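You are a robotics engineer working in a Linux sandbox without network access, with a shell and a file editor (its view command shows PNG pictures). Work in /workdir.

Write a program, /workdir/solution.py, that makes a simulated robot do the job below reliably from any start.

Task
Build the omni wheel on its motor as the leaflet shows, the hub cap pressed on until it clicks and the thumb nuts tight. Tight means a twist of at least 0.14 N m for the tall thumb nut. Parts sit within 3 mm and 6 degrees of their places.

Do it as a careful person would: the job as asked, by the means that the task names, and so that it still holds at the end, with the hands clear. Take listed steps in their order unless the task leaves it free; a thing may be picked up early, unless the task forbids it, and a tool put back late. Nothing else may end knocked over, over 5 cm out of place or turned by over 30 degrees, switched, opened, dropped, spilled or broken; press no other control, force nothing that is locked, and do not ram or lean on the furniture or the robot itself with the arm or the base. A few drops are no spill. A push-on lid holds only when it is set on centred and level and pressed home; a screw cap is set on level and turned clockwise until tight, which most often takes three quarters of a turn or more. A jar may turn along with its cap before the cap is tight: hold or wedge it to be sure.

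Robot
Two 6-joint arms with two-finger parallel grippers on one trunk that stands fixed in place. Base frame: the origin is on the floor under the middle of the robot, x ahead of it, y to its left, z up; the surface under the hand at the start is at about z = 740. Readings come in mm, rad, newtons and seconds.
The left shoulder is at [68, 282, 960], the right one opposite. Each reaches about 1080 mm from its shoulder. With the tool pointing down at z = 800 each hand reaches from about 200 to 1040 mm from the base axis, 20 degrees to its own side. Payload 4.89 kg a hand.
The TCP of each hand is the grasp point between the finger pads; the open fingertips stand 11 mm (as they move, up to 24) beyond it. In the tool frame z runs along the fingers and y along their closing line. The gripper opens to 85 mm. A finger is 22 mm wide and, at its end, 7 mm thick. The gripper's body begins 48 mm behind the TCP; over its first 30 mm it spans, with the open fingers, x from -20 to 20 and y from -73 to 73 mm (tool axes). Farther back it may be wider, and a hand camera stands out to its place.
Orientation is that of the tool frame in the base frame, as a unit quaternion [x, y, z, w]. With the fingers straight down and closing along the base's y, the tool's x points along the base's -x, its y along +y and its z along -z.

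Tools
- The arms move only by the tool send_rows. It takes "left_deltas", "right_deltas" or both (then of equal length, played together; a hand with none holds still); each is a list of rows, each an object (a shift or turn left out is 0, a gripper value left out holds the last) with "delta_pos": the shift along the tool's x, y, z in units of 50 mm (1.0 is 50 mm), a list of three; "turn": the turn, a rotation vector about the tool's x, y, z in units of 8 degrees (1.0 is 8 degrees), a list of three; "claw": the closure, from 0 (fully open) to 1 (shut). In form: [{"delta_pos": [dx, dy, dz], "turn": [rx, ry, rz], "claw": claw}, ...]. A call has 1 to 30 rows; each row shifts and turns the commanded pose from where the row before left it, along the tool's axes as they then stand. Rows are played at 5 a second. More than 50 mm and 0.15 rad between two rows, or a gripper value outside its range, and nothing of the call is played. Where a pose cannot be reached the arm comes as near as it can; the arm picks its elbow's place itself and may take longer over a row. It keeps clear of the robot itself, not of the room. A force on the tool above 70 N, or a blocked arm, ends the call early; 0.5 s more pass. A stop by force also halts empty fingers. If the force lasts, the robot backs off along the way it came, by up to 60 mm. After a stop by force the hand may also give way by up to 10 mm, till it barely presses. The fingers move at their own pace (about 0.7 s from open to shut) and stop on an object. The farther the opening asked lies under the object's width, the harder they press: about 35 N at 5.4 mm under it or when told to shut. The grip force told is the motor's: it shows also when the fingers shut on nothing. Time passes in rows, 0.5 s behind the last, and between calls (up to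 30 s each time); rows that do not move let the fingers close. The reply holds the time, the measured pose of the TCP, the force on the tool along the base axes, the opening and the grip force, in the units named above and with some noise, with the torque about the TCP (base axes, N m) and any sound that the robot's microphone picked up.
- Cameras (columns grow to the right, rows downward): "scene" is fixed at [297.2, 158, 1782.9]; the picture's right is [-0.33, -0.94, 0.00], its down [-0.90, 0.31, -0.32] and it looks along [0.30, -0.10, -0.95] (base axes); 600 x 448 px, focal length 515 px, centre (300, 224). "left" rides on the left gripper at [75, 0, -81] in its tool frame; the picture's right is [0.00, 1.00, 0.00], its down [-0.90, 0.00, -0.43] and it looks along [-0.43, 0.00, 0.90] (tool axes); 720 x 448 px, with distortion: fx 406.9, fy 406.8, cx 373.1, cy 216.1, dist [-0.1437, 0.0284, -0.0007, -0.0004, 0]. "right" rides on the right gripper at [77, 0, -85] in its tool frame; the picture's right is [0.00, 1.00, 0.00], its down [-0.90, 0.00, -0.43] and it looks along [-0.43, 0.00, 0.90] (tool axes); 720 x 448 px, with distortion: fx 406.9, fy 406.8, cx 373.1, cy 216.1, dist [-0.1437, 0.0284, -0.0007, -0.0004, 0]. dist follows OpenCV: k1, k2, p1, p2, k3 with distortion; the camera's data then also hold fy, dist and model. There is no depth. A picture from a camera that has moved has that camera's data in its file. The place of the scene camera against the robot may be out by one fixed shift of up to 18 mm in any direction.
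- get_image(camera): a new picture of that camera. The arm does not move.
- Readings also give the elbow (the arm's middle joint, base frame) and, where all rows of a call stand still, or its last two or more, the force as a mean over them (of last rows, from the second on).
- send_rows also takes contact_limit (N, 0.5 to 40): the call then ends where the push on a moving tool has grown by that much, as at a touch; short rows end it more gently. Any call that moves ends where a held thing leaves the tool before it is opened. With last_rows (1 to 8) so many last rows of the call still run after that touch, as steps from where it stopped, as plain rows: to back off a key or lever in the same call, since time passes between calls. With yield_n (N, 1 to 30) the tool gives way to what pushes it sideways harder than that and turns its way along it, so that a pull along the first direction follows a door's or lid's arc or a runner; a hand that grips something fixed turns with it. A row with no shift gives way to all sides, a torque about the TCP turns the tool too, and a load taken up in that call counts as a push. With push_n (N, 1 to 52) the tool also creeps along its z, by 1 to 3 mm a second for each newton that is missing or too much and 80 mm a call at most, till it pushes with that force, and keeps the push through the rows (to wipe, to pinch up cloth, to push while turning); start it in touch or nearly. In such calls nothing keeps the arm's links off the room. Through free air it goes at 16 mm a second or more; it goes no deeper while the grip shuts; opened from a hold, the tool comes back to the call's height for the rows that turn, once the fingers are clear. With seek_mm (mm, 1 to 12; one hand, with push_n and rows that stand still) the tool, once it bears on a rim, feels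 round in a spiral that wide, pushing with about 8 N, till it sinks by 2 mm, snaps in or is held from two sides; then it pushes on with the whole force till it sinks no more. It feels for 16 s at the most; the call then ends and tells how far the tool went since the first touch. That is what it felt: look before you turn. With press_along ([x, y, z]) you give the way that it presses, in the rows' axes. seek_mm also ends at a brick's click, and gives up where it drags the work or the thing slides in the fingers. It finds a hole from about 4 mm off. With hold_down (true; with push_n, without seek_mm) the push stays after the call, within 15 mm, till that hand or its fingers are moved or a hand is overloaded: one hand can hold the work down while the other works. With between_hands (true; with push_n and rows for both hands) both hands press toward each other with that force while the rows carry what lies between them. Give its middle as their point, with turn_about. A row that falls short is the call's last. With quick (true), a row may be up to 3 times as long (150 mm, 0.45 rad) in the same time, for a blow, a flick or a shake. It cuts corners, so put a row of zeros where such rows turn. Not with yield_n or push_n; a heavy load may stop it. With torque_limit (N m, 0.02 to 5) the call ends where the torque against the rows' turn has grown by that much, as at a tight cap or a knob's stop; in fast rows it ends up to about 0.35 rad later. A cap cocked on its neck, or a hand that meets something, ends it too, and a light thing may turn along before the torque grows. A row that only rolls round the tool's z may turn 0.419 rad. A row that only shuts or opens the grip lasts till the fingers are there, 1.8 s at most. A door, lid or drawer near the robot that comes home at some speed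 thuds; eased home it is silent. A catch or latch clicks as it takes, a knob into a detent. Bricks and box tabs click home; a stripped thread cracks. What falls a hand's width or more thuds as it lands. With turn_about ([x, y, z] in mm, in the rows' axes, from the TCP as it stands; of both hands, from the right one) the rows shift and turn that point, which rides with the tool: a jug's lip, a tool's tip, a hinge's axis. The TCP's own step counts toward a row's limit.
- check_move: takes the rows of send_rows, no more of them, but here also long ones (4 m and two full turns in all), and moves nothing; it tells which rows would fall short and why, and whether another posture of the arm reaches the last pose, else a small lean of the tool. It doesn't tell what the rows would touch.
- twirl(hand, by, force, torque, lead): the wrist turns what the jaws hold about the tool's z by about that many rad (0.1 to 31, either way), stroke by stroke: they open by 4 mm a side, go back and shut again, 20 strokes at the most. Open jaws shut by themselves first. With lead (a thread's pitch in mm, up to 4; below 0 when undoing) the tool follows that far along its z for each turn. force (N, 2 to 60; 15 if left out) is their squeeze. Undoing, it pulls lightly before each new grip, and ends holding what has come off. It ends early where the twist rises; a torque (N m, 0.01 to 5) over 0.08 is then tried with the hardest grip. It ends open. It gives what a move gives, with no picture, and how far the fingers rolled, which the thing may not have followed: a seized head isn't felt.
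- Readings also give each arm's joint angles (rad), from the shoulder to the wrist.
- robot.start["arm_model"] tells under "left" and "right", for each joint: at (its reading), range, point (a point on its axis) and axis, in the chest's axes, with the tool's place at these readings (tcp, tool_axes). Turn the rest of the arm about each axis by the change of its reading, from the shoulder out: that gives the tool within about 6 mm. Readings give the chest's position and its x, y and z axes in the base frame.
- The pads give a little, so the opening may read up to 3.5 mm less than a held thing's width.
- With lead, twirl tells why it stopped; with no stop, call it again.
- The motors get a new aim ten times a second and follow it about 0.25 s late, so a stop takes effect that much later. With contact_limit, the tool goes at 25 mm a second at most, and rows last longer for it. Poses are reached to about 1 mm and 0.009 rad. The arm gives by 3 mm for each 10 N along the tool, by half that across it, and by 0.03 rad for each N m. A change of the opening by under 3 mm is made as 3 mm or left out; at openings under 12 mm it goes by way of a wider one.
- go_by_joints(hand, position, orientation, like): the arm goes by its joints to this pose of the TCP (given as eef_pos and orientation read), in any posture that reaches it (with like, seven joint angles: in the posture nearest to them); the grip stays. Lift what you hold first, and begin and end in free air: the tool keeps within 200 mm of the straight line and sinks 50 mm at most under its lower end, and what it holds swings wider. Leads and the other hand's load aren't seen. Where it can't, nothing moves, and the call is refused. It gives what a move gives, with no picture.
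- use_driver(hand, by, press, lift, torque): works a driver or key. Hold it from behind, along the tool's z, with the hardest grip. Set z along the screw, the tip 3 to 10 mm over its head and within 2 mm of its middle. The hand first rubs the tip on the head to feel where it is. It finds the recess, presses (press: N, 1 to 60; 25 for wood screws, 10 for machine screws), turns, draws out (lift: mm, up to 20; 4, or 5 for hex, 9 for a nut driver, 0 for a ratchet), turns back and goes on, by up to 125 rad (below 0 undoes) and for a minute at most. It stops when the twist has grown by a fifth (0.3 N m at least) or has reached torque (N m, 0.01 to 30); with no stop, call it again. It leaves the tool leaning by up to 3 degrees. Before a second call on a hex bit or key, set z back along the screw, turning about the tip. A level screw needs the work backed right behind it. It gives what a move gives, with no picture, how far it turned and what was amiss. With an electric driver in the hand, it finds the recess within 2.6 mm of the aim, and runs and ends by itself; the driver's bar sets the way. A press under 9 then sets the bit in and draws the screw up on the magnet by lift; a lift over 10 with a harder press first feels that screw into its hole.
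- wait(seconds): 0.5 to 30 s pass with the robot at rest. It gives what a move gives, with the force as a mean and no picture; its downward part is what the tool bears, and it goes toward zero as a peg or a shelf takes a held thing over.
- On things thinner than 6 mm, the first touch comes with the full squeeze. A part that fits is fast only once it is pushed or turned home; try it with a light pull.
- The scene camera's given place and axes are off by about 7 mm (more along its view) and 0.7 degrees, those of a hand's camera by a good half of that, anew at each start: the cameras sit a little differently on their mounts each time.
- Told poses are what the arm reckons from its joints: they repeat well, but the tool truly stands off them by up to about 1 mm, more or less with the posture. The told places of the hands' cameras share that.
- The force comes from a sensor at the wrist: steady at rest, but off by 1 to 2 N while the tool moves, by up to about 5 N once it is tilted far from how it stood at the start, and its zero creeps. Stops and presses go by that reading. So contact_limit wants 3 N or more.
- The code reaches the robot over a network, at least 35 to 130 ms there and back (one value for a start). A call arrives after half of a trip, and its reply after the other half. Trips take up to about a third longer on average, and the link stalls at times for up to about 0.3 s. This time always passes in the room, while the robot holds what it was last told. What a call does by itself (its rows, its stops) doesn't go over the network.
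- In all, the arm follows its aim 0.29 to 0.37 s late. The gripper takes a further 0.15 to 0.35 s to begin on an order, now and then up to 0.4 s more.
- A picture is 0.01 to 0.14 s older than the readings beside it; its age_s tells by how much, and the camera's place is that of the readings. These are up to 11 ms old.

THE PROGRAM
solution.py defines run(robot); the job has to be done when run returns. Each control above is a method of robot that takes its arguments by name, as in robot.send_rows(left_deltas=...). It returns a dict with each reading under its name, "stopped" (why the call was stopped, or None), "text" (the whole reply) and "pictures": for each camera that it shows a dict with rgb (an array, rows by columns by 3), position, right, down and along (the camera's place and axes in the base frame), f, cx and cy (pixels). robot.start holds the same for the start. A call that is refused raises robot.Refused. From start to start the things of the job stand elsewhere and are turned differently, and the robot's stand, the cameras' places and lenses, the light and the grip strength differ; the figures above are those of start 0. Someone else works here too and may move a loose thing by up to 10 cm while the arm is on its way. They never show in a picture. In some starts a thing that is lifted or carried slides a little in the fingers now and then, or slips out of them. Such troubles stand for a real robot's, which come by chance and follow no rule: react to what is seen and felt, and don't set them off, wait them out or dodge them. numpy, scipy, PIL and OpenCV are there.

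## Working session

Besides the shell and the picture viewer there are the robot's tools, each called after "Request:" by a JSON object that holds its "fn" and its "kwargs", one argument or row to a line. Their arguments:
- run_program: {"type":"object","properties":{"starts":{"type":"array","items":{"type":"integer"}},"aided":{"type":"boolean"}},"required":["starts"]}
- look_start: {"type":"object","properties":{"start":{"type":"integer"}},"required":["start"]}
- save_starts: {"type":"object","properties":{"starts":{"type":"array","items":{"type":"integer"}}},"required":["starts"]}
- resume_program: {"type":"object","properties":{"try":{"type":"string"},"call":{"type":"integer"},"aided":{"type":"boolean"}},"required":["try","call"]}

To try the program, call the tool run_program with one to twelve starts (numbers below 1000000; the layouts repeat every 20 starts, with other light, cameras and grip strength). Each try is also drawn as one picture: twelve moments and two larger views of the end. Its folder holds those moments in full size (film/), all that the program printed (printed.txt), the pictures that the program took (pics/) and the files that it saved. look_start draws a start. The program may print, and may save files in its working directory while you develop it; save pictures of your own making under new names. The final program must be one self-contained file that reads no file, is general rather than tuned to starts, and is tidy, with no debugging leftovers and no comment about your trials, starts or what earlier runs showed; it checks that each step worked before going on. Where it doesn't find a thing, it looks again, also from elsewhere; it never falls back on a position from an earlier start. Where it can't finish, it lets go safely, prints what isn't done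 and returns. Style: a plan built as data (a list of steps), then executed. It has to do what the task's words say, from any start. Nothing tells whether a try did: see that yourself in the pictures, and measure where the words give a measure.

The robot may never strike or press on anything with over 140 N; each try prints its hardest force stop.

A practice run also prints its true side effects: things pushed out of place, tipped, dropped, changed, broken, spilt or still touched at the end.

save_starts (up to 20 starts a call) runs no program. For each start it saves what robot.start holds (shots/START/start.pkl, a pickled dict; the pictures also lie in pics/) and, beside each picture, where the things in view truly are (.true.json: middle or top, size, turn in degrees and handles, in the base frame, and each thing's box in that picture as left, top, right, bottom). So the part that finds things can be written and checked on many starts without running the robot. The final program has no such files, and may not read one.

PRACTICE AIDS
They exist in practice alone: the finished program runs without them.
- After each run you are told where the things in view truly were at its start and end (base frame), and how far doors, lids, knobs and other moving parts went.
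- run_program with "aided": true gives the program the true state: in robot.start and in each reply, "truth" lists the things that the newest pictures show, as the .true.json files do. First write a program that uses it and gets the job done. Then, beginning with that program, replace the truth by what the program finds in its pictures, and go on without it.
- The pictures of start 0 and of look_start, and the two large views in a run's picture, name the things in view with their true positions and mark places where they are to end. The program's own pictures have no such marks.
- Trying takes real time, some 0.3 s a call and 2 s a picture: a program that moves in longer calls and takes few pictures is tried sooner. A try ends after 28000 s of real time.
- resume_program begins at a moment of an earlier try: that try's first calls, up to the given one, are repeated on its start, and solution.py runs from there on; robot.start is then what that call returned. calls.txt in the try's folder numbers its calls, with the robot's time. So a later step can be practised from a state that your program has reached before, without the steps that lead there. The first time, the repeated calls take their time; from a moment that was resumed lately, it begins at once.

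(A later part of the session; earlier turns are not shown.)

```bash
cd /workdir && cat src/40_finders.py src/45_kinds.py src/50_arm.py
```

```text
# ---------------------------------------------------------------- rough finding

WORK_AREA = (230, 960, -560, 680)
HUES = {"orange": (17, 14, 0.55), "yellow": (47, 11, 0.5), "green": (140, 35, 0.3), "blue": (220, 16, 0.38)}


class Overhead:
    """What a picture shows of a level plane, at 1 mm a cell, with the table's colour taken out."""

    def __init__(self, picture, window, z):
        self.corner = np.array([window[0], window[2]], float)
        x, y = np.meshgrid(np.arange(*window[:2]), np.arange(*window[2:]), indexing="ij")
        points = np.stack([x, y, np.full(x.shape, z)], -1)
        shown = picture.shows(points[::3, ::3], margin=1)
        self.valid = shown.repeat(3, 0).repeat(3, 1)[:x.shape[0], :x.shape[1]]
        self.rgb = np.maximum(picture.sample(picture.project(points)), 1) / picture.table_colour()
        self.grey = self.rgb.mean(-1)

    def coloured(self, colour):
        hue, saturation, value = np.moveaxis(cv2.cvtColor(self.rgb.astype(np.float32), cv2.COLOR_RGB2HSV), -1, 0)
        if colour == "white":
            return self.valid & (saturation < 0.25) & (value > 0.7)
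        middle, spread, least = HUES[colour]
        return self.valid & (np.abs(wrap(hue - middle)) < spread) & (saturation > least) & (value > 0.15)

    def place(self, cell):
        return self.corner + cell


def window_about(point, reach):
    x, y = np.round(point[:2])
    return x - reach, x + reach, y - reach, y + reach


def ring_mean(image, inner, outer):
    distance = np.hypot(*np.mgrid[-outer:outer + 1, -outer:outer + 1])
    kernel = ((distance >= inner) & (distance <= outer)).astype(np.float32)
    return cv2.filter2D(image.astype(np.float32), -1, kernel / kernel.sum(), borderType=cv2.BORDER_REPLICATE)


def peaks(score, least, spacing, count):
    cells = np.argwhere((score == ndimage.maximum_filter(score, 2 * spacing + 1)) & (score > least))
    chosen = []
    for cell in sorted(cells, key=lambda cell: -score[tuple(cell)]):
        if len(chosen) < count and all(np.hypot(*(cell - other)) > spacing for other in chosen):
            chosen.append(cell)
    return chosen


def spot_motor(picture, window):
    """A bright round flange in a dark surround."""
    view = Overhead(picture, window, TABLE + FLANGE_TOP)
    bright, dark = view.valid & (view.grey > 0.6), view.valid & (view.grey < 0.55)
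    score = ring_mean(bright, 8, 39) ** 2 * ring_mean(dark, 44, 52)
    return [upright(*view.place(cell), TABLE) for cell in peaks(score, 0.25, 50, 3)]


def spot_disc(colour, thickness, picture, window, floor):
    """A dark bore and three dark holes in a face of that colour."""
    face = Overhead(picture, window, floor + thickness)
    boss = Overhead(picture, window, floor + thickness + BOSS_HEIGHT)
    bores = ring_mean(np.log(boss.grey), 8, 13) - ring_mean(np.log(boss.grey), 0, 4)
    bores *= boss.valid & (ring_mean(face.coloured(colour), 16, 44) > 0.55)
    holes = (ring_mean(np.log(face.grey), 5, 8) - ring_mean(np.log(face.grey), 0, 2)) * face.valid
    holes = ndimage.maximum_filter(np.clip(holes, 0, 0.6), 3)
    yaws, found = np.arange(-60, 60), []
    for cell in peaks(bores, 0.25, 10, 12):
        at = cell + polar(STUD_RING, yaws[:, None] + STUD_ANGLES)[..., :2]
        darkness = np.sqrt(ndimage.map_coordinates(holes, np.moveaxis(at, -1, 0), order=1)).sum(1)
        yaw = yaws[ndimage.gaussian_filter1d(darkness, 2, mode="wrap").argmax()]
        found.append((darkness.max() * min(bores[tuple(cell)], 1.0), upright(*face.place(cell), floor, yaw)))
    return [frame for _, frame in sorted(found, key=lambda entry: -entry[0])[:2]]


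def spot_tilted_disc(colour, thickness, picture, window):
    """Frames, at any height and tilt, that put a disc's three holes and its bore on dark dots."""
    view, height = Overhead(picture, window, TABLE + 55), picture.eye[2] - TABLE - 55
    tone, circle = ring_mean(np.log(view.grey), 0, 2), np.abs(np.hypot(*np.mgrid[-9:10, -9:10]) - 8.5) < 0.6
    darkness = (ndimage.minimum_filter(tone, footprint=circle) - tone) * view.valid
    cells = peaks(darkness * (ring_mean(view.coloured(colour), 7, 12) > 0.6), 0.08, 6, 16)
    rays = (view.place(np.reshape(cells, (-1, 2))) - picture.eye[:2]) * (1, -1) / height
    holes, found = polar(STUD_RING, STUD_ANGLES, thickness), []
    for trio in itertools.combinations(rays, 3):
        trio = np.array(sorted(trio, key=lambda ray: -heading(ray - np.mean(trio, axis=0))))
        for spin, origin in zip(*cv2.solveP3P(holes, trio, np.eye(3), None, cv2.SOLVEPNP_P3P)[1:]):
            seen = nudge(np.eye(4), np.nan_to_num(np.r_[origin, spin].ravel()))
            bore, frame = carry(seen, (thickness + BOSS_HEIGHT) * Z), shift(*picture.eye) @ turn(X, 180) @ seen
            if (standing(frame) and -20 < frame[2, 3] - TABLE < SHAFT_TOP + 20
                    and np.linalg.norm(rays * bore[2] - bore[:2], axis=1).min() < 5):
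                found.append(frame)
    return found


def spot_patches(colour, radius, picture, window, floor):
    """Patches of that colour that are as large as a thing of that radius."""
    view = Overhead(picture, window, floor + radius)
    score = cv2.GaussianBlur(view.coloured(colour).astype(np.float32), (0, 0), 0.65 * radius)
    return [upright(*view.place(cell), floor) for cell in peaks(score, 0.5, int(1.4 * radius), 20)]


def spot_metal(picture, window, floor):
    """Small colourless patches that have much detail in a plain surround, or are pale in a dark or gaudy one."""
    view = Overhead(picture, window, floor + HEAD_RADIUS)
    tone = np.log(view.grey)
    detail = np.abs(cv2.GaussianBlur(tone, (0, 0), 1.0) - cv2.GaussianBlur(tone, (0, 0), 3.0))
    dark = cv2.morphologyEx((view.grey < 0.56).astype(np.uint8), cv2.MORPH_OPEN, np.ones((11, 11), np.uint8))
    gaudy = ndimage.binary_opening(np.ptp(view.rgb, axis=-1) > 0.3 * view.rgb.max(-1), iterations=2)
    plain = ~ndimage.binary_dilation(dark | gaudy | ~view.valid, iterations=7)
    detail = np.minimum(detail, 0.08) * plain
    score = ring_mean(detail, 0, 15) - 1.5 * ring_mean(detail, 24, 34)
    cells = peaks(score * (ring_mean(plain, 0, 10) > 0.7), 0.012, 22, 10)
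    pale = np.clip(view.rgb.min(-1), 0.55, 1.3).astype(np.float32)
    pale = cv2.morphologyEx(pale, cv2.MORPH_TOPHAT, cv2.getStructuringElement(cv2.MORPH_ELLIPSE, (27, 27)))
    score = (ring_mean(pale, 0, 13) - ring_mean(pale, 24, 32)) * view.valid
    cells += peaks(score * (ring_mean(dark | gaudy, 0, 25) > 0.05), 0.04, 22, 8)
    return [upright(*view.place(cell), floor) for cell in cells]


# ---------------------------------------------------------------- the kinds of part and their seats

# The fingers hold width, come down at opening, and reach beyond a point at z = at on the part's axis.
# They shut on a round stretch of 2 * half in length or, with ends, on the two ends of the part.
Grip = collections.namedtuple("Grip", "width opening at half beyond ends")


class Kind:
    """A kind of loose part, with its axis along z.

    size is its radius and its lowest and highest z. rests are the ways in which it can rest on a
    floor, the usual one first. twins turn it so that it looks the same. It is seated with its first grip.
    tint picks out its colour.
    """

    def __init__(self, name, shape, spot, size, rests, twins, grips, tint=None):
        self.name, self.shape, self.spot, self.size, self.tint = name, shape, spot, size, tint
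        self.rests, self.twins, self.grips = rests, twins, grips
        self.round = len(twins) > len(STUD_ANGLES)
        radius, low, high = size
        self.hull = np.concatenate([polar(radius, np.arange(0, 360, 20), z) for z in (low, high)])

    def posts(self, frame):
        """Upright cylinders (x, y, radius, top) that cover the part."""
        radius, low, high = self.size
        if standing(frame):
            return [(*frame[:2, 3], radius, carry(frame, self.hull)[:, 2].max())]
        along = max(high - radius, 0) * np.array([-Z, 0 * Z, Z])
        return [(x, y, radius, z + radius) for x, y, z in carry(frame, along)]

    def rests_on_table(self, frame):
        return any(abs(frame[2, 3] - TABLE - rest[2, 3]) < 1 and abs(lean(frame) - lean(rest)) < 3
                   for rest in self.rests)

    def candidates(self, picture, window, floors):
        """The best frame for each spot that looks like such a part; with several floors it may be tilted."""
        attitudes = [turn(Z, yaw) @ rest for rest in self.rests
                     for yaw in ([0] if standing(rest) else range(0, 180 if self is ROLLER else 360, 12))]
        found = []
        for spot in [spot for floor in floors for spot in self.spot(picture, window, floor)]:
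            guesses = [slide(picture, self.shape, spot @ attitude, 12) for attitude in attitudes]
            guesses = [guess for _, guess in sorted(guesses, key=lambda entry: -entry[0])[:4]]
            frames = [fit([picture], self.shape, guess, LEVEL, (3, 2, 2, 2)) for guess in guesses]
            if len(floors) > 1:
                frames += [fit([picture], self.shape, guess, FREE, WIDE) for guess in guesses]
            found.append(max(frames, key=lambda frame: slide(picture, self.shape, frame, 0)[0]))
        return found


class Disc(Kind):
    def __init__(self, colour, face, level, first_pocket, notched, most_lean):
        super().__init__(colour + " disc", disc_shape(face, first_pocket, notched),
                         functools.partial(spot_disc, colour, face), (RIM, 0, face + BOSS_HEIGHT),
                         [np.eye(4)], [turn(Z, angle) for angle in STUD_ANGLES],
                         [Grip(2 * BOSS_RADIUS, 50, face + BOSS_HEIGHT / 2, BOSS_HEIGHT / 2, 3.5, False)])
        self.colour, self.face = colour, face
        self.seat = Seat(self, shift(z=level), None, SHAFT_TOP - level, (-1.5, 1.5), most_lean, (5, 5, 5, 3, 3, 3))
        self.pockets = [Seat(ROLLER, turn(Z, first_pocket + 60 * n) @ lying(ROLLER_RING, 0, face - NOTCH_SINK, 90),
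                             self, 14, (-2.5, 2.5), 2, (0.6, 0.6, 1, 2, 2, 2)) for n in range(6 if notched else 0)]

    def posts(self, frame):
        x, y, z = frame[:3, 3]
        return [(x, y, RIM, z + self.face), (x, y, BOSS_RADIUS, z + self.face + BOSS_HEIGHT)]

    def candidates(self, picture, window, floors):
        found = super().candidates(picture, window, (TABLE,))
        if not any(agreement([picture], self.shape, frame) > 0.8 for frame in found):
            guesses = spot_tilted_disc(self.colour, self.face, picture, window)
            guesses.sort(key=lambda guess: -agreement([picture], self.shape, guess, 3))
            found += [fit([picture], self.shape, guess, FREE, WIDE) for guess in guesses[:4]]
        return sorted(found, key=lambda frame: -agreement([picture], self.shape, frame))[:1]


class Seat:
    """Where a part belongs: a frame on the disc that bears it, or on the motor.

    The part meets its seat entry mm above that frame, counts as seated within the heights of play,
    and may be put there by a hand that leans by up to lean degrees. slack is that of the fit to a picture.
    """

    def __init__(self, kind, frame, disc, entry, play, lean, slack=(0.2, 0.2, 5, 2, 2, 2)):
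        self.kind, self.frame, self.disc = kind, frame, disc
        self.entry, self.play, self.lean, self.slack = entry, play, lean, slack


PINCH = Grip(25, 60, 0, 7, 4, False)  # takes any small part, however it is turned
SPINS = [turn(Z, angle) for angle in range(0, 360, 15)]
FLIP = turn(X, 180)

ROLLER = Kind("roller", ROLLER_SHAPE, functools.partial(spot_patches, "orange", ROLLER_RADIUS),
              (ROLLER_RADIUS, -ROLLER_HALF, ROLLER_HALF),
              [lying(0, 0, RACK_HEIGHT, 0), lying(0, 0, ROLLER_RADIUS, 0)],
              SPINS + [FLIP @ spin for spin in SPINS],
              [Grip(2 * ROLLER_HALF, 45.5, 0, ROLLER_HALF, -AXLE_RADIUS - 0.4, True),
               Grip(2 * ROLLER_RADIUS, 38, 0, ROLLER_HALF, 5, False)], X - Z)
CAP = Kind("hub cap", CAP_SHAPE, functools.partial(spot_patches, "yellow", CAP_RADIUS - 1),
           (CAP_RADIUS, -CAP_HALF, CAP_HALF),
           [shift(z=CAP_HALF), lying(0, 0, CAP_RADIUS, 0), shift(z=CAP_HALF) @ FLIP], SPINS,
           [Grip(2 * CAP_RADIUS, 38, 0, CAP_HALF, 4.1, False)])
NUT = Kind("thumb nut", NUT_SHAPE, spot_metal, (HEAD_RADIUS, -NUT_HALF, NUT_HALF),
           [lying(0, 0, 10.0, 0) @ turn(Y, -2.5), shift(z=NUT_HALF), shift(z=NUT_HALF) @ FLIP], SPINS,
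           [Grip(2 * HEAD_RADIUS, 34, NUT_HALF - HEAD_HALF, HEAD_HALF, 6, False),
            Grip(2 * NUT_HALF, 42, 0, NUT_HALF, 5, True)])

GREEN = Disc("green", 17.1, 45.9, 30, True, 4)
WHITE = Disc("white", 27.2, 63.3, 0, True, 11)
BLUE = Disc("blue", 11.8, 90.5, 0, False, 11)
DISCS = (GREEN, WHITE, BLUE)

CAP_SEAT = Seat(CAP, shift(z=SHAFT_TOP - CAP_DEPTH + CAP_HALF), None, CAP_DEPTH, (-1.5, 4), 66)
NUT_SEATS = [Seat(NUT, shift(*polar(STUD_RING, angle, STUD_TOP - NUT_LEAD_IN + NUT_HALF)), None,
                  NUT_LEAD_IN, (-8, 1.3), 66) for angle in STUD_ANGLES]


def recognise(picture, kind, window, floors, least, guesses=()):
    """The frames of the parts of that kind that the picture shows in the window or at a guess, the surest first."""
    found, tinted = kind.candidates(picture, window, floors), picture.tinted(kind.tint)
    for guess, tilt in itertools.product(guesses, (0, -10, 10, -20, 20)):
        start = slide(picture, kind.shape, guess @ turn(Y, tilt), 15)[1]
        found.append(fit([picture], kind.shape, start, FREE, (4, 3, 2, 2, 2)))
    shares, chosen = [agreement([tinted], kind.shape, frame) for frame in found], []
    for index in np.argsort(shares)[::-1]:
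        if shares[index] > least and all(off_sight(picture, found[index], other) > 8 for other in chosen):
            chosen.append(found[index])
    return chosen


# ---------------------------------------------------------------- the arms

DOWN = turn(Y, 180)
LENS_SLANT = 25.5
LENS = shift(76, 0, -83) @ turn(Z, 90) @ turn(X, -LENS_SLANT)
OPEN, PAD_HALF = 85.0, 11.5
PARK = np.array([400, 560, TABLE + 280])
TOOL_LENGTH, WRIST_LINK, WRIST_OFFSET, WRIST_RADIUS, FULL_STRETCH = 242.0, 100.0, 133.0, 60.0, 815.0

# What a hand holds: held is the part's frame in the tool's frame, and origin the tool frame that puts it back.
Load = collections.namedtuple("Load", "kind grip held origin")
# spare is the room left to the arm's nearest limit, and yaw is counted on past half a turn as the wrist rolls.
Posture = collections.namedtuple("Posture", "spare stretch roll yaw wrist_joints")


class Trouble(Exception):
    """A try at a step went wrong; the step is begun anew from what can be seen."""


def pointing_down(point, yaw, pitch=0.0):
    """A tool frame with its camera behind the heading yaw, and the fingers swung ahead by pitch."""
    return upright(*point, yaw) @ turn(Y, -pitch) @ DOWN


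def tool_lean(frame):
    return lean(frame @ DOWN)


def row_between(start, goal):
    local = gap(np.eye(4), inverse(start) @ goal)
    return {"delta_pos": (local[:3] / 50).tolist(), "turn": (np.degrees(local[3:]) / 8).tolist()}


@functools.lru_cache(maxsize=None)
def hand_points(width):
    """Points all over the hand at this opening, in the tool's frame."""
    tip, half = fingertip(width), width / 2
    boxes = [((-PAD_HALF, half, tip - 38), (PAD_HALF, half + 8, tip), 4),
             ((-12, half + 5, tip - 42), (12, half + 13, tip - 6), 5),
             ((-19, 0, tip - 68), (19, half + 33, tip - 42.5), 10),
             ((-21, 0, -103), (21, 62 + half / 3.5, tip - 68), 14),
             ((-38, 0, -250), (38, 38, -100), 20),
             ((-57, 0, -122), (-30, 20, -82), 14),
             ((60, 0, -118), (99, 25, -82), 14)]
    grids = [itertools.product(*[np.linspace(a, b, int((b - a) / step) + 2) for a, b in zip(low, high)])
             for low, high, step in boxes]
    points = np.array(list(itertools.chain(*grids)))
    return np.concatenate([points, points * (1, -1, 1)])


class Arm:
    """One arm. aim is its commanded tool frame; mount and motor are what its camera has learnt."""

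    def __init__(self, robot, readings, sounds, name):
        self.robot, self.readings, self.sounds, self.name = robot, readings, sounds, name
        self.base = np.add(readings["chest position"], readings["arm_model"][name]["point"][0])
        self.side = np.sign(self.base[1])
        self.other_arm = np.linspace(self.base[:2] * (1, -1), PARK[:2] * (1, -self.side), 4)
        self.bias, self.mount, self.motor = np.zeros(3), np.eye(4), None
        self.aim, self.load, self.parked = self.frame, None, False
        self.trying, self.spurned = [], []  # the tool frame at which it is to grasp or let go, and those that failed

    @property
    def frame(self):
        frame = shift(*(self.readings[self.name + "_eef_pos"] + self.bias))
        frame[:3, :3] = Rotation.from_quat(self.readings[self.name + "_orientation"]).as_matrix()
        return frame

    @property
    def width(self):
        return self.readings[self.name + "_width"]

    def azimuth(self, point):
        return heading(np.subtract(point[:2], self.base[:2]))

    def posture(self, frame):
        wrist = frame[:3, 3] - TOOL_LENGTH * frame[:3, 2]
        distance = max(apart(wrist, self.base), WRIST_OFFSET)
        plane = self.azimuth(wrist) + self.side * np.degrees(np.arcsin(WRIST_OFFSET / distance))
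        ahead, sideways = polar(1.0, plane), polar(1.0, plane + 90)
        link = unit(np.cross(frame[:3, 2], sideways))
        bend = 90 - abs(angle_between(frame[:3, 2], sideways) - 90)
        inner = wrist - WRIST_LINK * link
        stretch = np.hypot((inner - self.base) @ ahead, inner[2] - self.base[2])
        roll = heading(-link @ frame[:3, :2])
        yaw = plane + roll + wrap(heading(frame[:3, 1]) - 90 - plane - roll)
        joints = np.array([wrist, inner, inner + self.side * WRIST_OFFSET * sideways])
        to_other = np.linalg.norm(np.r_[joints[:, :2], [frame[:2, 3]]][:, None] - self.other_arm, axis=-1)
        spare = min(FULL_STRETCH - stretch, stretch - 200, distance - 180, (to_other - (290, 250, 210, 210)).min(),
                    2 * (160 - abs(roll)), 3 * (bend - 22))
        return Posture(spare, stretch, roll, yaw, joints)

    def body(self, frame, width):
        """Points all over the hand and the wrist at this tool frame."""
        shell = WRIST_RADIUS * np.array([X, -X, Y, -Y, -Z])
        wrist = (self.posture(frame).wrist_joints[:, None] + shell).reshape(-1, 3)
        return np.concatenate([carry(frame, hand_points(round(width))), wrist])

    def within_reach(self, frame):
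        """The frame, drawn in as far as the arm's length demands."""
        for _ in range(25):
            if self.posture(frame).stretch > FULL_STRETCH - 3:
                frame = shift(*polar(-5.0, self.azimuth(frame[:3, 3]))) @ frame
        return frame

    def way(self, start, goal, pace):
        """Tool frames from start to goal, one row apart."""
        yaws = self.posture(start).yaw, self.posture(goal).yaw
        first, last = turn(Z, -yaws[0]) @ start, turn(Z, -yaws[1]) @ goal
        tipping, stride = gap(first, last), goal[:3, 3] - start[:3, 3]
        swing = abs(yaws[1] - yaws[0]) + np.degrees(np.linalg.norm(tipping[3:]))
        count = max(1, int(np.ceil(max(np.linalg.norm(stride) / pace, swing / 7.5) - 0.02)))
        frames = []
        for share in np.linspace(0, 1, count + 1):
            frames.append(turn(Z, np.interp(share, (0, 1), yaws)) @ nudge(first, share * tipping))
            frames[-1][:3, 3] = start[:3, 3] + share * stride
        return frames

    def call(self, control, **arguments):
        """Works one of the robot's controls; gives why it was stopped, if it was."""
        reply = getattr(self.robot, control)(**arguments)
        self.readings.update(reply)
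        self.sounds += re.findall(r"heard: (.*)", reply["text"])
        if reply["stopped"]:
            self.aim = self.frame
        if self.load and abs(self.width - self.load.grip.width) > 4.5:
            self.trying = []
            raise Trouble(f"the {self.load.kind.name} slipped")
        return reply["stopped"]

    def send(self, rows, **options):
        for first in range(0, len(rows), 30):
            stopped = self.call("send_rows", **{self.name + "_deltas": rows[first:first + 30]}, **options)
            if stopped:
                return stopped
        return None

    def follow(self, goals, pace, rest=0, **options):
        rows = []
        for goal in goals:
            way = self.way(self.aim, goal, pace)
            rows += [row_between(a, b) for a, b in zip(way, way[1:])]
            self.aim = goal
        self.parked = False
        return self.send(rows + [{}] * rest, **options)

    def move(self, *goals, pace=48.0):
        """Goes through these tool frames in free air."""
        start = self.aim
        stopped = self.follow(goals, pace, rest=1)
        miss = gap(goals[-1], self.frame)
        if stopped or np.linalg.norm(miss[:3]) > 6:
            self.aim = self.frame
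            raise Trouble(stopped or f"the {self.name} arm fell short")
        if np.linalg.norm(gap(start, self.aim)[:3]) > 40:
            self.aim = nudge(self.aim, 0.5 * miss)

    def feel(self, goal, limit, pace):
        """Goes slowly to the goal; true if something pushed back with limit newtons first."""
        stopped = self.follow([goal], pace, contact_limit=limit)
        if stopped and "as much as was asked" not in stopped:
            raise Trouble(stopped)
        return bool(stopped)

    def feel_down(self, depth, limit, pace, up=Z):
        return self.feel(shift(*-depth * up) @ self.aim, limit, pace)

    def settle(self, goal, tolerance):
        """Goes to a nearby goal and nudges the tool until it reads within tolerance of it."""
        for gain in (1.0, 0.8, 0.8, 0.8, 0.8, 0.8, 0.8):
            miss = gap(self.frame, goal)
            if np.abs(miss[:3] @ goal[:3, :3]).max() <= tolerance and np.linalg.norm(miss[3:]) < 0.008:
                return
            self.move(nudge(self.aim, gain * miss), pace=8)

    def grip(self, width):
        self.send([{"claw": float(np.clip(1 - width / OPEN, 0, 1))}])

    def release(self):
        """Opens a little and draws the fingers up clear of what they held."""
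        self.load, self.trying = None, []
        self.grip(self.width + 7.5)
        self.move(raised(self.aim, 14), pace=7)

    def look(self):
        data = self.robot.get_image(camera=self.name)["pictures"][self.name]
        return Picture(data, self.frame, self.width, self.mount)
```

```bash
cd /workdir && cat src/60_cell.py src/65_calibrate.py src/70_fetch.py
```

```text
# ---------------------------------------------------------------- the work cell

CLUTTER, WHEEL_ZONE = 50.0, 175.0
STATIONS = [(x, y, TABLE) for y in (-300, -30, 240, 510) for x in (430, 720)]

# A place to look for a part, and the frames at which it was seen; one that is astray may lie anyhow, on other things.
Lead = collections.namedtuple("Lead", "point astray seen", defaults=[()])


def roof(points, posts, margin):
    """The height of the posts, grown by margin, under each point."""
    x, y, radius, top = np.reshape(posts, (-1, 4)).T
    over = np.hypot(points[:, :1] - x, points[:, 1:2] - y) < radius + margin
    return np.where(over, top + margin, TABLE).max(axis=1, initial=TABLE)


def touching(points, posts, margin):
    """Whether any point is within margin of a post; what stands higher than the flange has room under it."""
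    x, y, radius, top = np.reshape(posts, (-1, 4)).T
    bottom = np.where(top > TABLE + FLANGE_TOP + 5, TABLE + FLANGE_TOP, 0)
    over = np.hypot(points[:, :1] - x, points[:, 1:2] - y) < radius + margin
    return bool((over & (points[:, 2:] < top + margin) & (points[:, 2:] > bottom - margin)).any())


class Cell:
    """The robot and all that is known of the table."""

    def __init__(self, robot):
        readings = dict(robot.start)
        self.robot, self.sounds = robot, []
        self.arms = {name: Arm(robot, readings, self.sounds, name) for name in ("left", "right")}
        self.motor = None
        self.back = WORK_AREA[1]  # the hands stay short of this x, and so of the leaflet
        self.overview, self.overview_shift = None, np.eye(4)
        self.leads, self.bare_spots = collections.defaultdict(list), []
        self.filled = {}  # seat: the frame of its part on the motor, as it was seen
        self.begun = set()  # seats that may hold a part

    def arms_for(self, point):
        """The arms, the better one first, for work between this point and the motor."""
        return sorted(self.arms.values(), key=lambda arm: max(apart(arm.base, point), apart(arm.base, self.motor)))

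    def seat_frame(self, arm, seat):
        return arm.motor @ (self.filled[seat.disc.seat] if seat.disc else np.eye(4)) @ seat.frame

    def screened(self, arm, shape, frame):
        """The shape at this frame, without the edges that other parts on the wheel or in the hand hide."""
        parts = [(Shape(SHAFT, *STUDS.members), arm.motor)]
        parts += [(seat.kind.shape, arm.motor @ place) for seat, place in self.filled.items()]
        parts += [(arm.load.kind.shape, arm.frame @ arm.load.held)] if arm.load else []
        return shape.behind(Screen(part, inverse(frame) @ place) for part, place in parts
                            if np.linalg.norm(place[:3, 3] - frame[:3, 3]) > 10)

    def posts(self):
        """Upright cylinders (x, y, radius, top) that cover the motor and all that is on it."""
        if self.motor is None:
            return [(0, 0, 2000, TABLE + SHAFT_TOP)]
        own = [((0, 0, PLATE_TOP), 66), ((0, 0, FLANGE_TOP), 44), ((0, 0, SHAFT_TOP), 6)]
        own += [(polar(70.0, angle, 16.0), 18) for angle in (45, 135, 225, 315)]
        own += [(polar(STUD_RING, angle, STUD_TOP), 3) for angle in STUD_ANGLES]
        tops = carry(self.motor, [top for top, _ in own])
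        posts = [(x, y, radius, z) for (x, y, z), (_, radius) in zip(tops, own)]
        for seat in self.begun:
            if seat in self.filled or not seat.disc:
                posts += seat.kind.posts(self.motor @ self.filled.get(seat, seat.frame))
        return posts

    def hides(self, eye, point):
        """Whether the wheel stands between the eye and a point on the table."""
        if self.motor is None or (apart(point, self.motor) < RIM + 20 and point[2] > TABLE + 35):
            return False
        return touching(point + np.arange(25, 400, 8)[:, None] * unit(eye - point), self.posts(), 8)

    def in_the_open(self, place):
        return any(apart(place, spot) < 25 for spot in self.bare_spots)

    def clear(self, points, posts, margin, spot, trust=0.0):
        """Whether the points keep off the posts, the table, unknown clutter round the spot, and the back.

        Within trust of the spot there is known to be room beyond the back.
        """
        away = np.hypot(*(points[:, :2] - spot[:2]).T)
        ground = TABLE + np.clip(0.6 * (away - 40), 0.5, 15 if self.in_the_open(spot) else CLUTTER)
        wall = TABLE + 5 * (points[:, 0] - self.back) * (away > trust)
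        return (points[:, 2] > np.maximum(ground, wall)).all() and not touching(points, posts, margin)

    def travel(self, arm, goal):
        """Goes straight up, low over all that is on the way, and straight down to the goal."""
        for other in self.arms.values():
            if other is not arm:
                self.park(other)
        self.cross(arm, goal)

    def cross(self, arm, goal):
        way, posts, heights = arm.way(arm.aim, goal, 42), self.posts(), []
        for frame in way:
            points = arm.body(frame, arm.width)
            if arm.load:
                points = np.concatenate([points, carry(frame @ arm.load.held, arm.load.kind.hull)])
            needed = np.maximum(roof(points, posts, 22) - 10, TABLE + CLUTTER)
            heights.append(frame[2, 3] + (needed - points[:, 2]).max())
        heights = ndimage.maximum_filter1d(heights, 3, mode="nearest")
        way = [arm.within_reach(raised(frame, max(0.0, height - frame[2, 3]))) for frame, height in zip(way, heights)]
        arm.move(way[0], *way, way[-1], goal)

    def park(self, arm):
        if not arm.parked:
            self.cross(arm, pointing_down(PARK * (1, arm.side, 1), 0))
            arm.parked = True

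    def view(self, arm, point, yaw, distance, slant=LENS_SLANT, unlike=None):
        """A picture of the point, from as near to the wish as the arm, the room and the sight allow.

        With unlike, it is taken from quite another direction than that picture.
        """
        point, posts = np.asarray(point, float), self.posts()
        changes = itertools.product(range(-180, 180, 20), (0, -10, 10, 20, 30), (0, 40, 90))
        for swing, tip, retreat in sorted(changes, key=lambda change: np.abs(change) @ (0.4, 1, 0.3)):
            frame = pointing_down((0, 0, 0), yaw + swing, slant + tip - LENS_SLANT)
            frame[:3, 3] = point - carry(frame @ LENS, (distance + retreat) * Z)
            eye = (frame @ LENS)[:3, 3]
            if unlike is not None and angle_between(eye - point, unlike.eye - point) < 28:
                continue
            if (arm.posture(frame).spare > 5 and not self.hides(eye, point)
                    and self.clear(arm.body(frame, OPEN) - 10 * Z, posts, 5, point)):
                self.travel(arm, frame)
                if arm.width < OPEN - 4:
                    arm.grip(OPEN)
                return arm.look()
        raise Trouble(f"the {arm.name} hand cannot look there")

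    def look_over(self):
        """Takes the fixed camera's picture of the table, with both arms out of the way."""
        for arm in self.arms.values():
            self.park(arm)
        self.overview = Picture(self.robot.get_image(camera="scene")["pictures"]["scene"])
        self.overview.frame = self.overview_shift @ self.overview.told
        return self.overview

    def free_spot(self, arm):
        """A bare stretch of table between the motor and this arm."""
        view = Overhead(self.look_over(), WORK_AREA, TABLE)
        bare = view.valid & (np.abs(view.grey - cv2.GaussianBlur(view.grey, (0, 0), 6)) < 0.07)
        bare &= (np.abs(view.grey - 1) < 0.25) & (np.ptp(view.rgb, axis=-1) < 0.2)
        room = ndimage.distance_transform_edt(np.pad(cv2.medianBlur(bare.astype(np.uint8), 3), 1))[1:-1, 1:-1]
        places = view.place(np.moveaxis(np.indices(room.shape), 0, -1))
        wish = self.motor[:2, 3] + 220 * unit(arm.base[:2] - self.motor[:2, 3])
        score = np.minimum(room, 90) - 0.15 * np.linalg.norm(places - wish, axis=-1)
        score[np.linalg.norm(places - self.motor[:2, 3], axis=-1) <= WHEEL_ZONE] = -np.inf
        self.bare_spots.append(np.r_[places.reshape(-1, 2)[score.argmax()], TABLE])
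        return self.bare_spots[-1]


# ---------------------------------------------------------------- finding the motor

def motor_in(picture, window):
    level, free = (20, 20, 20, 0.1, 0.1, 10), (20, 20, 20, 5, 5, 10)
    for spot in spot_motor(picture, window):
        frames = [spot @ turn(Z, yaw) for yaw in range(-45, 45, 5)]
        for reaches, keep in ((WIDE[:3], 3), (WIDE, 1)):
            frames = [fit([picture], MOTOR, frame, level, reaches) for frame in frames]
            frames = sorted(frames, key=lambda frame: -agreement([picture], MOTOR, frame))[:keep]
        frame = fit([picture], MOTOR, frames[0], free)
        if agreement([picture], MOTOR, frame) > 0.6:
            return frame
    return None


def hand_eye(pictures, seen):
    """The camera's offset from its told place, and the motor's frame, from several sightings."""
    local = [inverse(picture.frame) @ frame for picture, frame in zip(pictures, seen)]
    noise = np.array([0.25, 0.25, 0.3, 0.004, 0.004, 0.002])

    def unpack(values):
        return nudge(np.eye(4), values[:6]), upright(*values[6:])

    def misses(values):
        mount, motor = unpack(values)
        gaps = [gap(picture.told @ mount @ frame, motor) / noise for picture, frame in zip(pictures, local)]
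        return np.r_[np.ravel(gaps), (values[8] - TABLE) / 0.3, values[:3] / 15, values[3:6] / 0.03]

    first = np.r_[np.zeros(6), seen[0][:3, 3], heading(seen[0][:3, 0])]
    return unpack(optimize.least_squares(misses, first, loss="soft_l1", x_scale="jac").x)


def reading_bias(pictures):
    """The level offset between the told camera places and the told tool places."""
    rows = np.concatenate([np.c_[picture.tool[:3, :3], np.eye(3)[:, :2]] for picture in pictures])
    offsets = np.concatenate([picture.told[:3, 3] - picture.tool[:3, 3] for picture in pictures])
    return np.r_[np.linalg.lstsq(rows, offsets, rcond=None)[0][3:], 0.0]


def survey(cell):
    """Finds the motor, and how far back the parts lie."""
    overview = cell.look_over()
    discs = [spot for disc in DISCS for spot in disc.spot(overview, WORK_AREA, TABLE)[:1]]
    spots = [spot[:3, 3] for spot in spot_motor(overview, WORK_AREA)]
    for point in spots + STATIONS:
        arm = min(cell.arms.values(), key=lambda arm: apart(arm.base, point))
        motor = motor_in(cell.view(arm, point + FLANGE_TOP * Z, 0, 310, 20), window_about(point, 200))
        if motor is not None:
            break
    else:
        raise Trouble("the motor is not to be seen")
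    for spot in spots:
        if apart(spot, motor) < 45:
            cell.overview_shift = shift(*(motor[:2, 3] - spot[:2]))
    overview.frame = cell.overview_shift @ overview.told
    cell.motor = upright(*motor[:2, 3], TABLE, heading(motor[:3, 0]))
    cell.back = max([(cell.overview_shift @ disc)[0, 3] + RIM for disc in discs] + [motor[0, 3] + 2 * RIM])
    for kind in DISCS + (ROLLER, CAP):
        cell.leads[kind] = leads_in_overview(cell, kind)
    note("motor", cell.motor, "shift", cell.overview_shift[:2, 3], "back", cell.back, {k.name: len(v) for k, v in cell.leads.items()})


def calibrate(cell, name):
    """Learns how the hand's camera sits, and where the studs stand, by looking at the motor from all round."""
    arm, pictures, seen = cell.arms[name], [], []
    for yaw, slant, distance in ((0, 20, 310), (-85, 25, 235), (0, 42, 245), (85, 25, 235), (40, 12, 225)):
        picture = cell.view(arm, cell.motor[:3, 3] + FLANGE_TOP * Z, -arm.side * yaw, distance, slant)
        frame = motor_in(picture, window_about(cell.motor[:3, 3], 110))
        if frame is not None:
            pictures.append(picture)
            seen.append(frame @ turn(Z, 90 * np.round(wrap(heading(cell.motor[:3, 0]) - heading(frame[:3, 0])) / 90)))
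    if len(pictures) < 4:
        raise Trouble("the motor was lost from sight")
    arm.mount, motor = hand_eye(pictures, seen)
    for picture in pictures:
        picture.frame = picture.told @ arm.mount
    if agreement(pictures, MOTOR, motor) < 0.6:
        raise Trouble("the sightings of the motor do not agree")
    angle = max(range(-60, 60, 2), key=lambda angle: agreement(pictures[1:], STUDS, motor @ turn(Z, angle), 2.0))
    motor = fit(pictures, STUDS, motor @ turn(Z, angle), (0.02, 0.02, 0.02, 0.01, 0.01, 3), (3, 2, 2))
    for other in cell.arms.values():
        if other.motor is not None:
            motor = motor @ turn(Z, 120 * np.round(wrap(heading(other.motor[:3, 0]) - heading(motor[:3, 0])) / 120))
    bias = reading_bias(pictures)
    arm.bias, arm.aim = arm.bias + bias, shift(*bias) @ arm.aim
    cell.motor = arm.motor = motor
    note(arm.name, "mount", arm.mount, "motor", motor, "bias", bias, [agreement([p], MOTOR, motor) for p in pictures])


# ---------------------------------------------------------------- finding a loose part

# A part's frame, and posts that cover the like parts round it.
Sighting = collections.namedtuple("Sighting", "frame neighbours")


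def leads_in_overview(cell, kind):
    """Where the fixed camera saw parts of that kind; those near the motor go first, while the wheel is low."""
    points = [spot[:3, 3] for spot in kind.spot(cell.overview, WORK_AREA, TABLE)]
    if kind.round:
        points.sort(key=lambda point: (min(apart(point, cell.motor), 150), point[1]))
    if cell.filled:
        points = [point for point in points if apart(point, cell.motor) > RIM + 5
                  and not cell.hides(cell.overview.eye, point)]
    return [Lead(point, False) for point in points]


def loose_parts(cell, kind, picture, *hints):
    """The frames of the parts of that kind in the picture, but for those that are seated."""
    seated = [cell.motor @ frame for seat, frame in cell.filled.items() if seat.kind is kind]
    return [frame for frame in recognise(picture, kind, *hints)
            if all(off_sight(picture, frame, other) > kind.size[0] + 3 for other in seated)]


def leads_from_above(cell, kind, point, yaw):
    """Where a hand's camera, from high above the point, sees parts of that kind."""
    arm = min(cell.arms.values(), key=lambda arm: apart(arm.base, point))
    picture = cell.view(arm, point, yaw, 370, 20)
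    frames = loose_parts(cell, kind, picture, WORK_AREA, (TABLE,), 0.5)
    note("sweep", point, [(f[:2, 3].round(), round(agreement([picture], kind.shape, f), 2)) for f in frames])
    return [Lead(frame[:3, 3], False, [frame]) for frame in frames]


def search(cell, kind):
    """Gives leads: the remembered ones, those of a new overview, and those of a sweep over the table."""
    leads = cell.leads[kind]

    def used_up(more):
        leads.extend(more)
        while leads:
            yield leads.pop(0)

    yield from used_up([])
    if kind is not NUT:
        cell.look_over()
        yield from used_up(leads_in_overview(cell, kind))
    round_wheel = [(carry(cell.motor, polar(130.0, angle)), angle + 180) for angle in (-90, 180, 90, 0)]
    stations = [(np.array(station), 0) for station in STATIONS]
    for point, yaw in stations[:4] + round_wheel + stations[4:]:
        with contextlib.suppress(Trouble):
            yield from used_up(leads_from_above(cell, kind, point, yaw))
    cell.look_over()
    doubtful = leads_in_overview(cell, kind) + [Lead(cell.motor[:3, 3] + FLANGE_TOP * Z, True)]
    yield from used_up(lead._replace(astray=True) for lead in doubtful)


def floors_near(cell, point):
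    """The heights at which a part that has gone astray near this point may lie."""
    floors = [TABLE, TABLE + 12, TABLE + 26]
    if apart(point, cell.motor) < WHEEL_ZONE:
        top = max([FLANGE_TOP] + [cell.filled[disc.seat][2, 3] + disc.face
                                  for disc in DISCS if disc.seat in cell.filled])
        floors += list(TABLE + np.arange(top - 15, SHAFT_TOP, 15))
    return floors


def look_again(cell, arm, kind, first, frame, distance):
    """The part's frame from this picture and a second one from another side; None if they don't bear it out."""
    point = frame[:3, 3]
    second = cell.view(arm, point, arm.azimuth(point), distance, unlike=first)
    sight = unit(point - first.eye)
    axes = sight, unit(np.cross(sight, point - second.eye))
    frames = [fit([first, second], kind.shape, slide(second, kind.shape, guess, 10, axes)[1],
                  (5, 5, 5, 10, 10, 10), (4, 3, 2, 2, 2)) for guess in (frame, frame @ FLIP)]
    frame = max(frames, key=lambda frame: agreement([first, second], kind.shape, frame))
    shares = [agreement([picture], kind.shape, frame) for picture in (first, second)]
    note("two views", frame, heading(frame[:3, 2]), shares, [agreement([first, second], kind.shape, f) for f in frames])
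    return frame if min(shares) > 0.55 and np.mean(shares) > 0.62 else None


def squared(frame):
    """A lying round part's frame, spun about its axis so that its x points down."""
    return frame if standing(frame) else frame @ turn(Z, heading(-frame[2, :2]))


def examine(cell, arm, kind, lead):
    """Looks closely at a lead. Gives a sighting of the nearest loose part, or None."""
    (point, astray, seen), distance = lead, 185 + 0.6 * kind.size[0]
    floors = floors_near(cell, point) if astray else (TABLE,)
    with contextlib.suppress(Trouble):
        for attempt in range(3):
            picture = cell.view(arm, point, arm.azimuth(point), distance + 60 * (astray and not attempt))
            frames = loose_parts(cell, kind, picture, window_about(point, 140), floors, 0.55, seen)
            note("examine", kind.name, point, lead.astray, [(f[:3, 3].round(1), round(agreement([picture], kind.shape, f), 2)) for f in frames])
            if not frames:
                break
            frame, *others = sorted(frames, key=lambda frame: apart(frame, point))
            centred, point, seen = apart(frame, point) < 35, frame[:3, 3], [frame]
            if not centred:
                continue
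            if kind is NUT or not kind.rests_on_table(frame) or agreement([picture], kind.shape, frame) < 0.8:
                frame = look_again(cell, arm, kind, picture, frame, distance)
            if frame is not None:
                return Sighting(squared(frame), [post for other in others for post in kind.posts(other)])
    return None


# ---------------------------------------------------------------- choosing a grasp

# The part is taken at the tool frame grasp and let go at the tool frame place.
Route = collections.namedtuple("Route", "effort grip grasp place")


def grasps_of(kind, frame, grips):
    """Gives each grip and tool frame that takes the part with the fingertips clear of what it rests on."""
    pitches = (0, 15, -15, 25, -25, 30, -30, 35, -35, 45, -45, -52) if kind.round else (0, 3, 6, 10, 18, 26)
    for grip in grips:
        stand = frame @ shift(z=grip.at)
        if not standing(frame):
            stand, room = stand @ turn(Y, -90), kind.size[0] - 2 * grip.ends
            yaws = (90, 270) if grip.ends else (0, 180)
        elif not grip.ends:
            stand, room = stand if frame[2, 2] > 0 else stand @ FLIP, grip.half
            yaws = range(0, 360, 20 if kind.round else 60)
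        else:
            continue
        for yaw, pitch in itertools.product(yaws, pitches):
            sine, cosine = np.sin(np.radians(pitch)), np.cos(np.radians(pitch))
            offset = 0 if grip.ends else 6 * sine
            beyond = min(grip.beyond, (room - 1.2 - (PAD_HALF - abs(offset)) * abs(sine)) / cosine)
            yield grip, stand @ pointing_down((0, 0, 0), yaw, pitch) @ shift(-offset, 0, beyond - fingertip(grip.width))


def effort(arm, frame):
    """How awkward this tool frame is for the arm; without end where it is out of reach."""
    posture = arm.posture(frame)
    if posture.spare < 1:
        return np.inf
    pointing_home = max(0, -frame[0, 2])
    failures = sum(np.abs((frame - other) * (30, 30, 30, 1)).max() < 6 for other in arm.spurned)
    return ((tool_lean(frame) / 12) ** 2 + abs(posture.roll) / 40 + max(0, 2 - posture.spare / 15)
            + 5 * pointing_home + 15 * failures)


def plan_route(cell, arm, kind, sighting, grips, goals, most_lean):
    """The easiest way with room to spare to take the sighted part to one of the goals, or None."""
    frame, options = sighting.frame, []
    for grip, grasp in grasps_of(kind, frame, grips):
        camera_over_part = grasp[2, 0] > 0.2
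        options.append((effort(arm, grasp) + 4 * camera_over_part, grip, grasp))
    posts, best = cell.posts(), Route(np.inf, None, None, None)
    posts += [(x, y, radius - 3.5, top - 3) for x, y, radius, top in sighting.neighbours]
    for margin, penalty in ((7, 0), (2.5, 10)):

        def roomy(tool, grip, spot):
            return cell.clear(arm.body(tool, grip.opening), posts, margin, spot[:3, 3], trust=90)

        for cost, grip, grasp in sorted(options, key=lambda option: option[0]):
            if cost + penalty >= best.effort or not roomy(grasp, grip, frame):
                continue
            for goal in goals:
                place = goal @ inverse(frame) @ grasp
                total = cost + penalty + effort(arm, place) if tool_lean(place) <= most_lean else np.inf
                if total < best.effort and (tool_lean(place) < 12 or roomy(place, grip, goal)):
                    best = Route(total, grip, grasp, place)
    return best if best.grip else None


def direct_route(cell, arm, seat, sighting):
    """The route that takes the part straight to the seat."""
    goals = [cell.seat_frame(arm, seat) @ twin for twin in seat.kind.twins]
    return plan_route(cell, arm, seat.kind, sighting, seat.kind.grips[:1], goals, seat.lean)


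def relay_route(cell, arm, seat, sighting):
    """The route that leaves the part on a bare spot with a direct route from there, or else better off."""
    kind, spot = seat.kind, cell.free_spot(arm)
    rests = [upright(*spot, yaw) @ rest for rest in kind.rests
             for yaw in ([0] if kind.round and standing(rest) else range(0, 360, 30))]
    onward = [direct_route(cell, arm, seat, Sighting(rest, [])) for rest in rests]
    note("relay to", spot, [r and round(r.effort) for r in onward])
    for index in np.argsort([route.effort if route else np.inf for route in onward]):
        if onward[index] or not cell.in_the_open(sighting.frame) or lean(rests[index]) < lean(sighting.frame) - 45:
            goals = [raised(rests[index], 9 * (kind is CAP)) @ twin for twin in kind.twins]  # the cap is too flat
            route = plan_route(cell, arm, kind, sighting, kind.grips, goals, 55)
            if route:
                return route
    return None


def pinch_route(cell, arm, seat, sighting):
    """The route that takes a small part anyhow out of a tight place, to a bare spot."""
    if not seat.kind.round or cell.in_the_open(sighting.frame):
        return None
    middle, goal = upright(*sighting.frame[:3, 3]), raised(upright(*cell.free_spot(arm)), seat.kind.size[0])
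    return plan_route(cell, arm, seat.kind, sighting._replace(frame=middle), [PINCH], [goal @ s for s in SPINS], 55)


# ---------------------------------------------------------------- taking and putting down

def come_down(cell, arm, grasp, opening, back):
    """Brings the open fingers round a thing from the offset back, by touch; false if something is in their way."""
    up = unit(back)
    arm.grip(opening)
    cell.travel(arm, shift(*back) @ grasp)
    if not arm.feel_down(back @ up - 5, 6, 5, up):
        arm.settle(shift(*5 * up) @ grasp, 0.7)
        arm.feel_down(gap(grasp, arm.frame)[:3] @ up, 6, 1.5, up)
    note("at grasp", gap(arm.frame, grasp)[:3], arm.readings[arm.name + "_ft_force"], "back", back)
    return abs(gap(grasp, arm.frame)[:3] @ up) < 2


def take(cell, arm, kind, frame, route):
    """Picks the part up: from above or, where the wheel overhangs it, along the fingers."""
    grip, hand = route.grip, arm.body(route.grasp, route.grip.opening)
    back = 32 * Z if (hand[:, 2] > roof(hand, cell.posts(), 2)).all() else -50 * route.grasp[:3, 2]
    note("route", route.effort, "grasp", route.grasp, "place", route.place, "lean", tool_lean(route.grasp), tool_lean(route.place))
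    arm.trying = [route.grasp]
    cell.leads[kind].insert(0, Lead(frame[:3, 3], True))
    if come_down(cell, arm, route.grasp, grip.opening, back):
        arm.grip(0)
    note("gripped", arm.width, arm.readings[arm.name + "_grasp_force"], arm.readings[arm.name + "_ft_force"])
    if grip is PINCH and 10 < arm.width < grip.opening - 3:
        grip = grip._replace(width=arm.width)
    if grip.width - 3.5 < arm.width < grip.width + 1.5:
        arm.trying, held = [route.place], inverse(arm.frame) @ frame
        arm.load = Load(kind, grip, shift(y=-carry(held, grip.at * Z)[1]) @ held, shift(*back[:2]) @ arm.frame)
        cell.leads[kind].pop(0)
    else:
        arm.grip(grip.opening)
    arm.move(shift(*back) @ arm.aim, pace=8)
    if not arm.load:
        raise Trouble(f"the fingers did not get hold of the {kind.name}")


def put_down(cell, arm, place):
    """Sets the load down on the table and keeps a lead to it."""
    kind, point = arm.load.kind, (place @ arm.load.held)[:3, 3]
    cell.travel(arm, raised(place, 24))
    arm.feel_down(38, 4, pace=2)
    arm.release()
    cell.leads[kind].insert(0, Lead(point, True))


def fetch(cell, seat):
    """Finds a part for the seat and picks it up. Gives the arm and the tool frame that seats the part."""
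    kind, relays = seat.kind, 0
    for lead in search(cell, kind):
        ways = sorted(itertools.product((direct_route, relay_route, pinch_route), cell.arms_for(lead.point)),
                      key=lambda way: sum(apart(frame, lead.point) < 45 for frame in way[1].spurned) // 2)
        arm = ways[0][1]
        sighting = examine(cell, arm, kind, lead)
        for planner, other in ways:
            route = sighting and planner(cell, other, seat, sighting)
            if route and other is not arm:
                closer = Lead(sighting.frame[:3, 3], lead.astray, [sighting.frame])
                arm, sighting = other, examine(cell, other, kind, closer)
                route = sighting and planner(cell, arm, seat, sighting)
            if route:
                take(cell, arm, kind, sighting.frame, route)
                if planner is direct_route:
                    return arm, route.place
                put_down(cell, arm, route.place)
                relays += 1
                break
        if relays > 3:
            break
    raise Trouble(f"no {kind.name} to be had")
```

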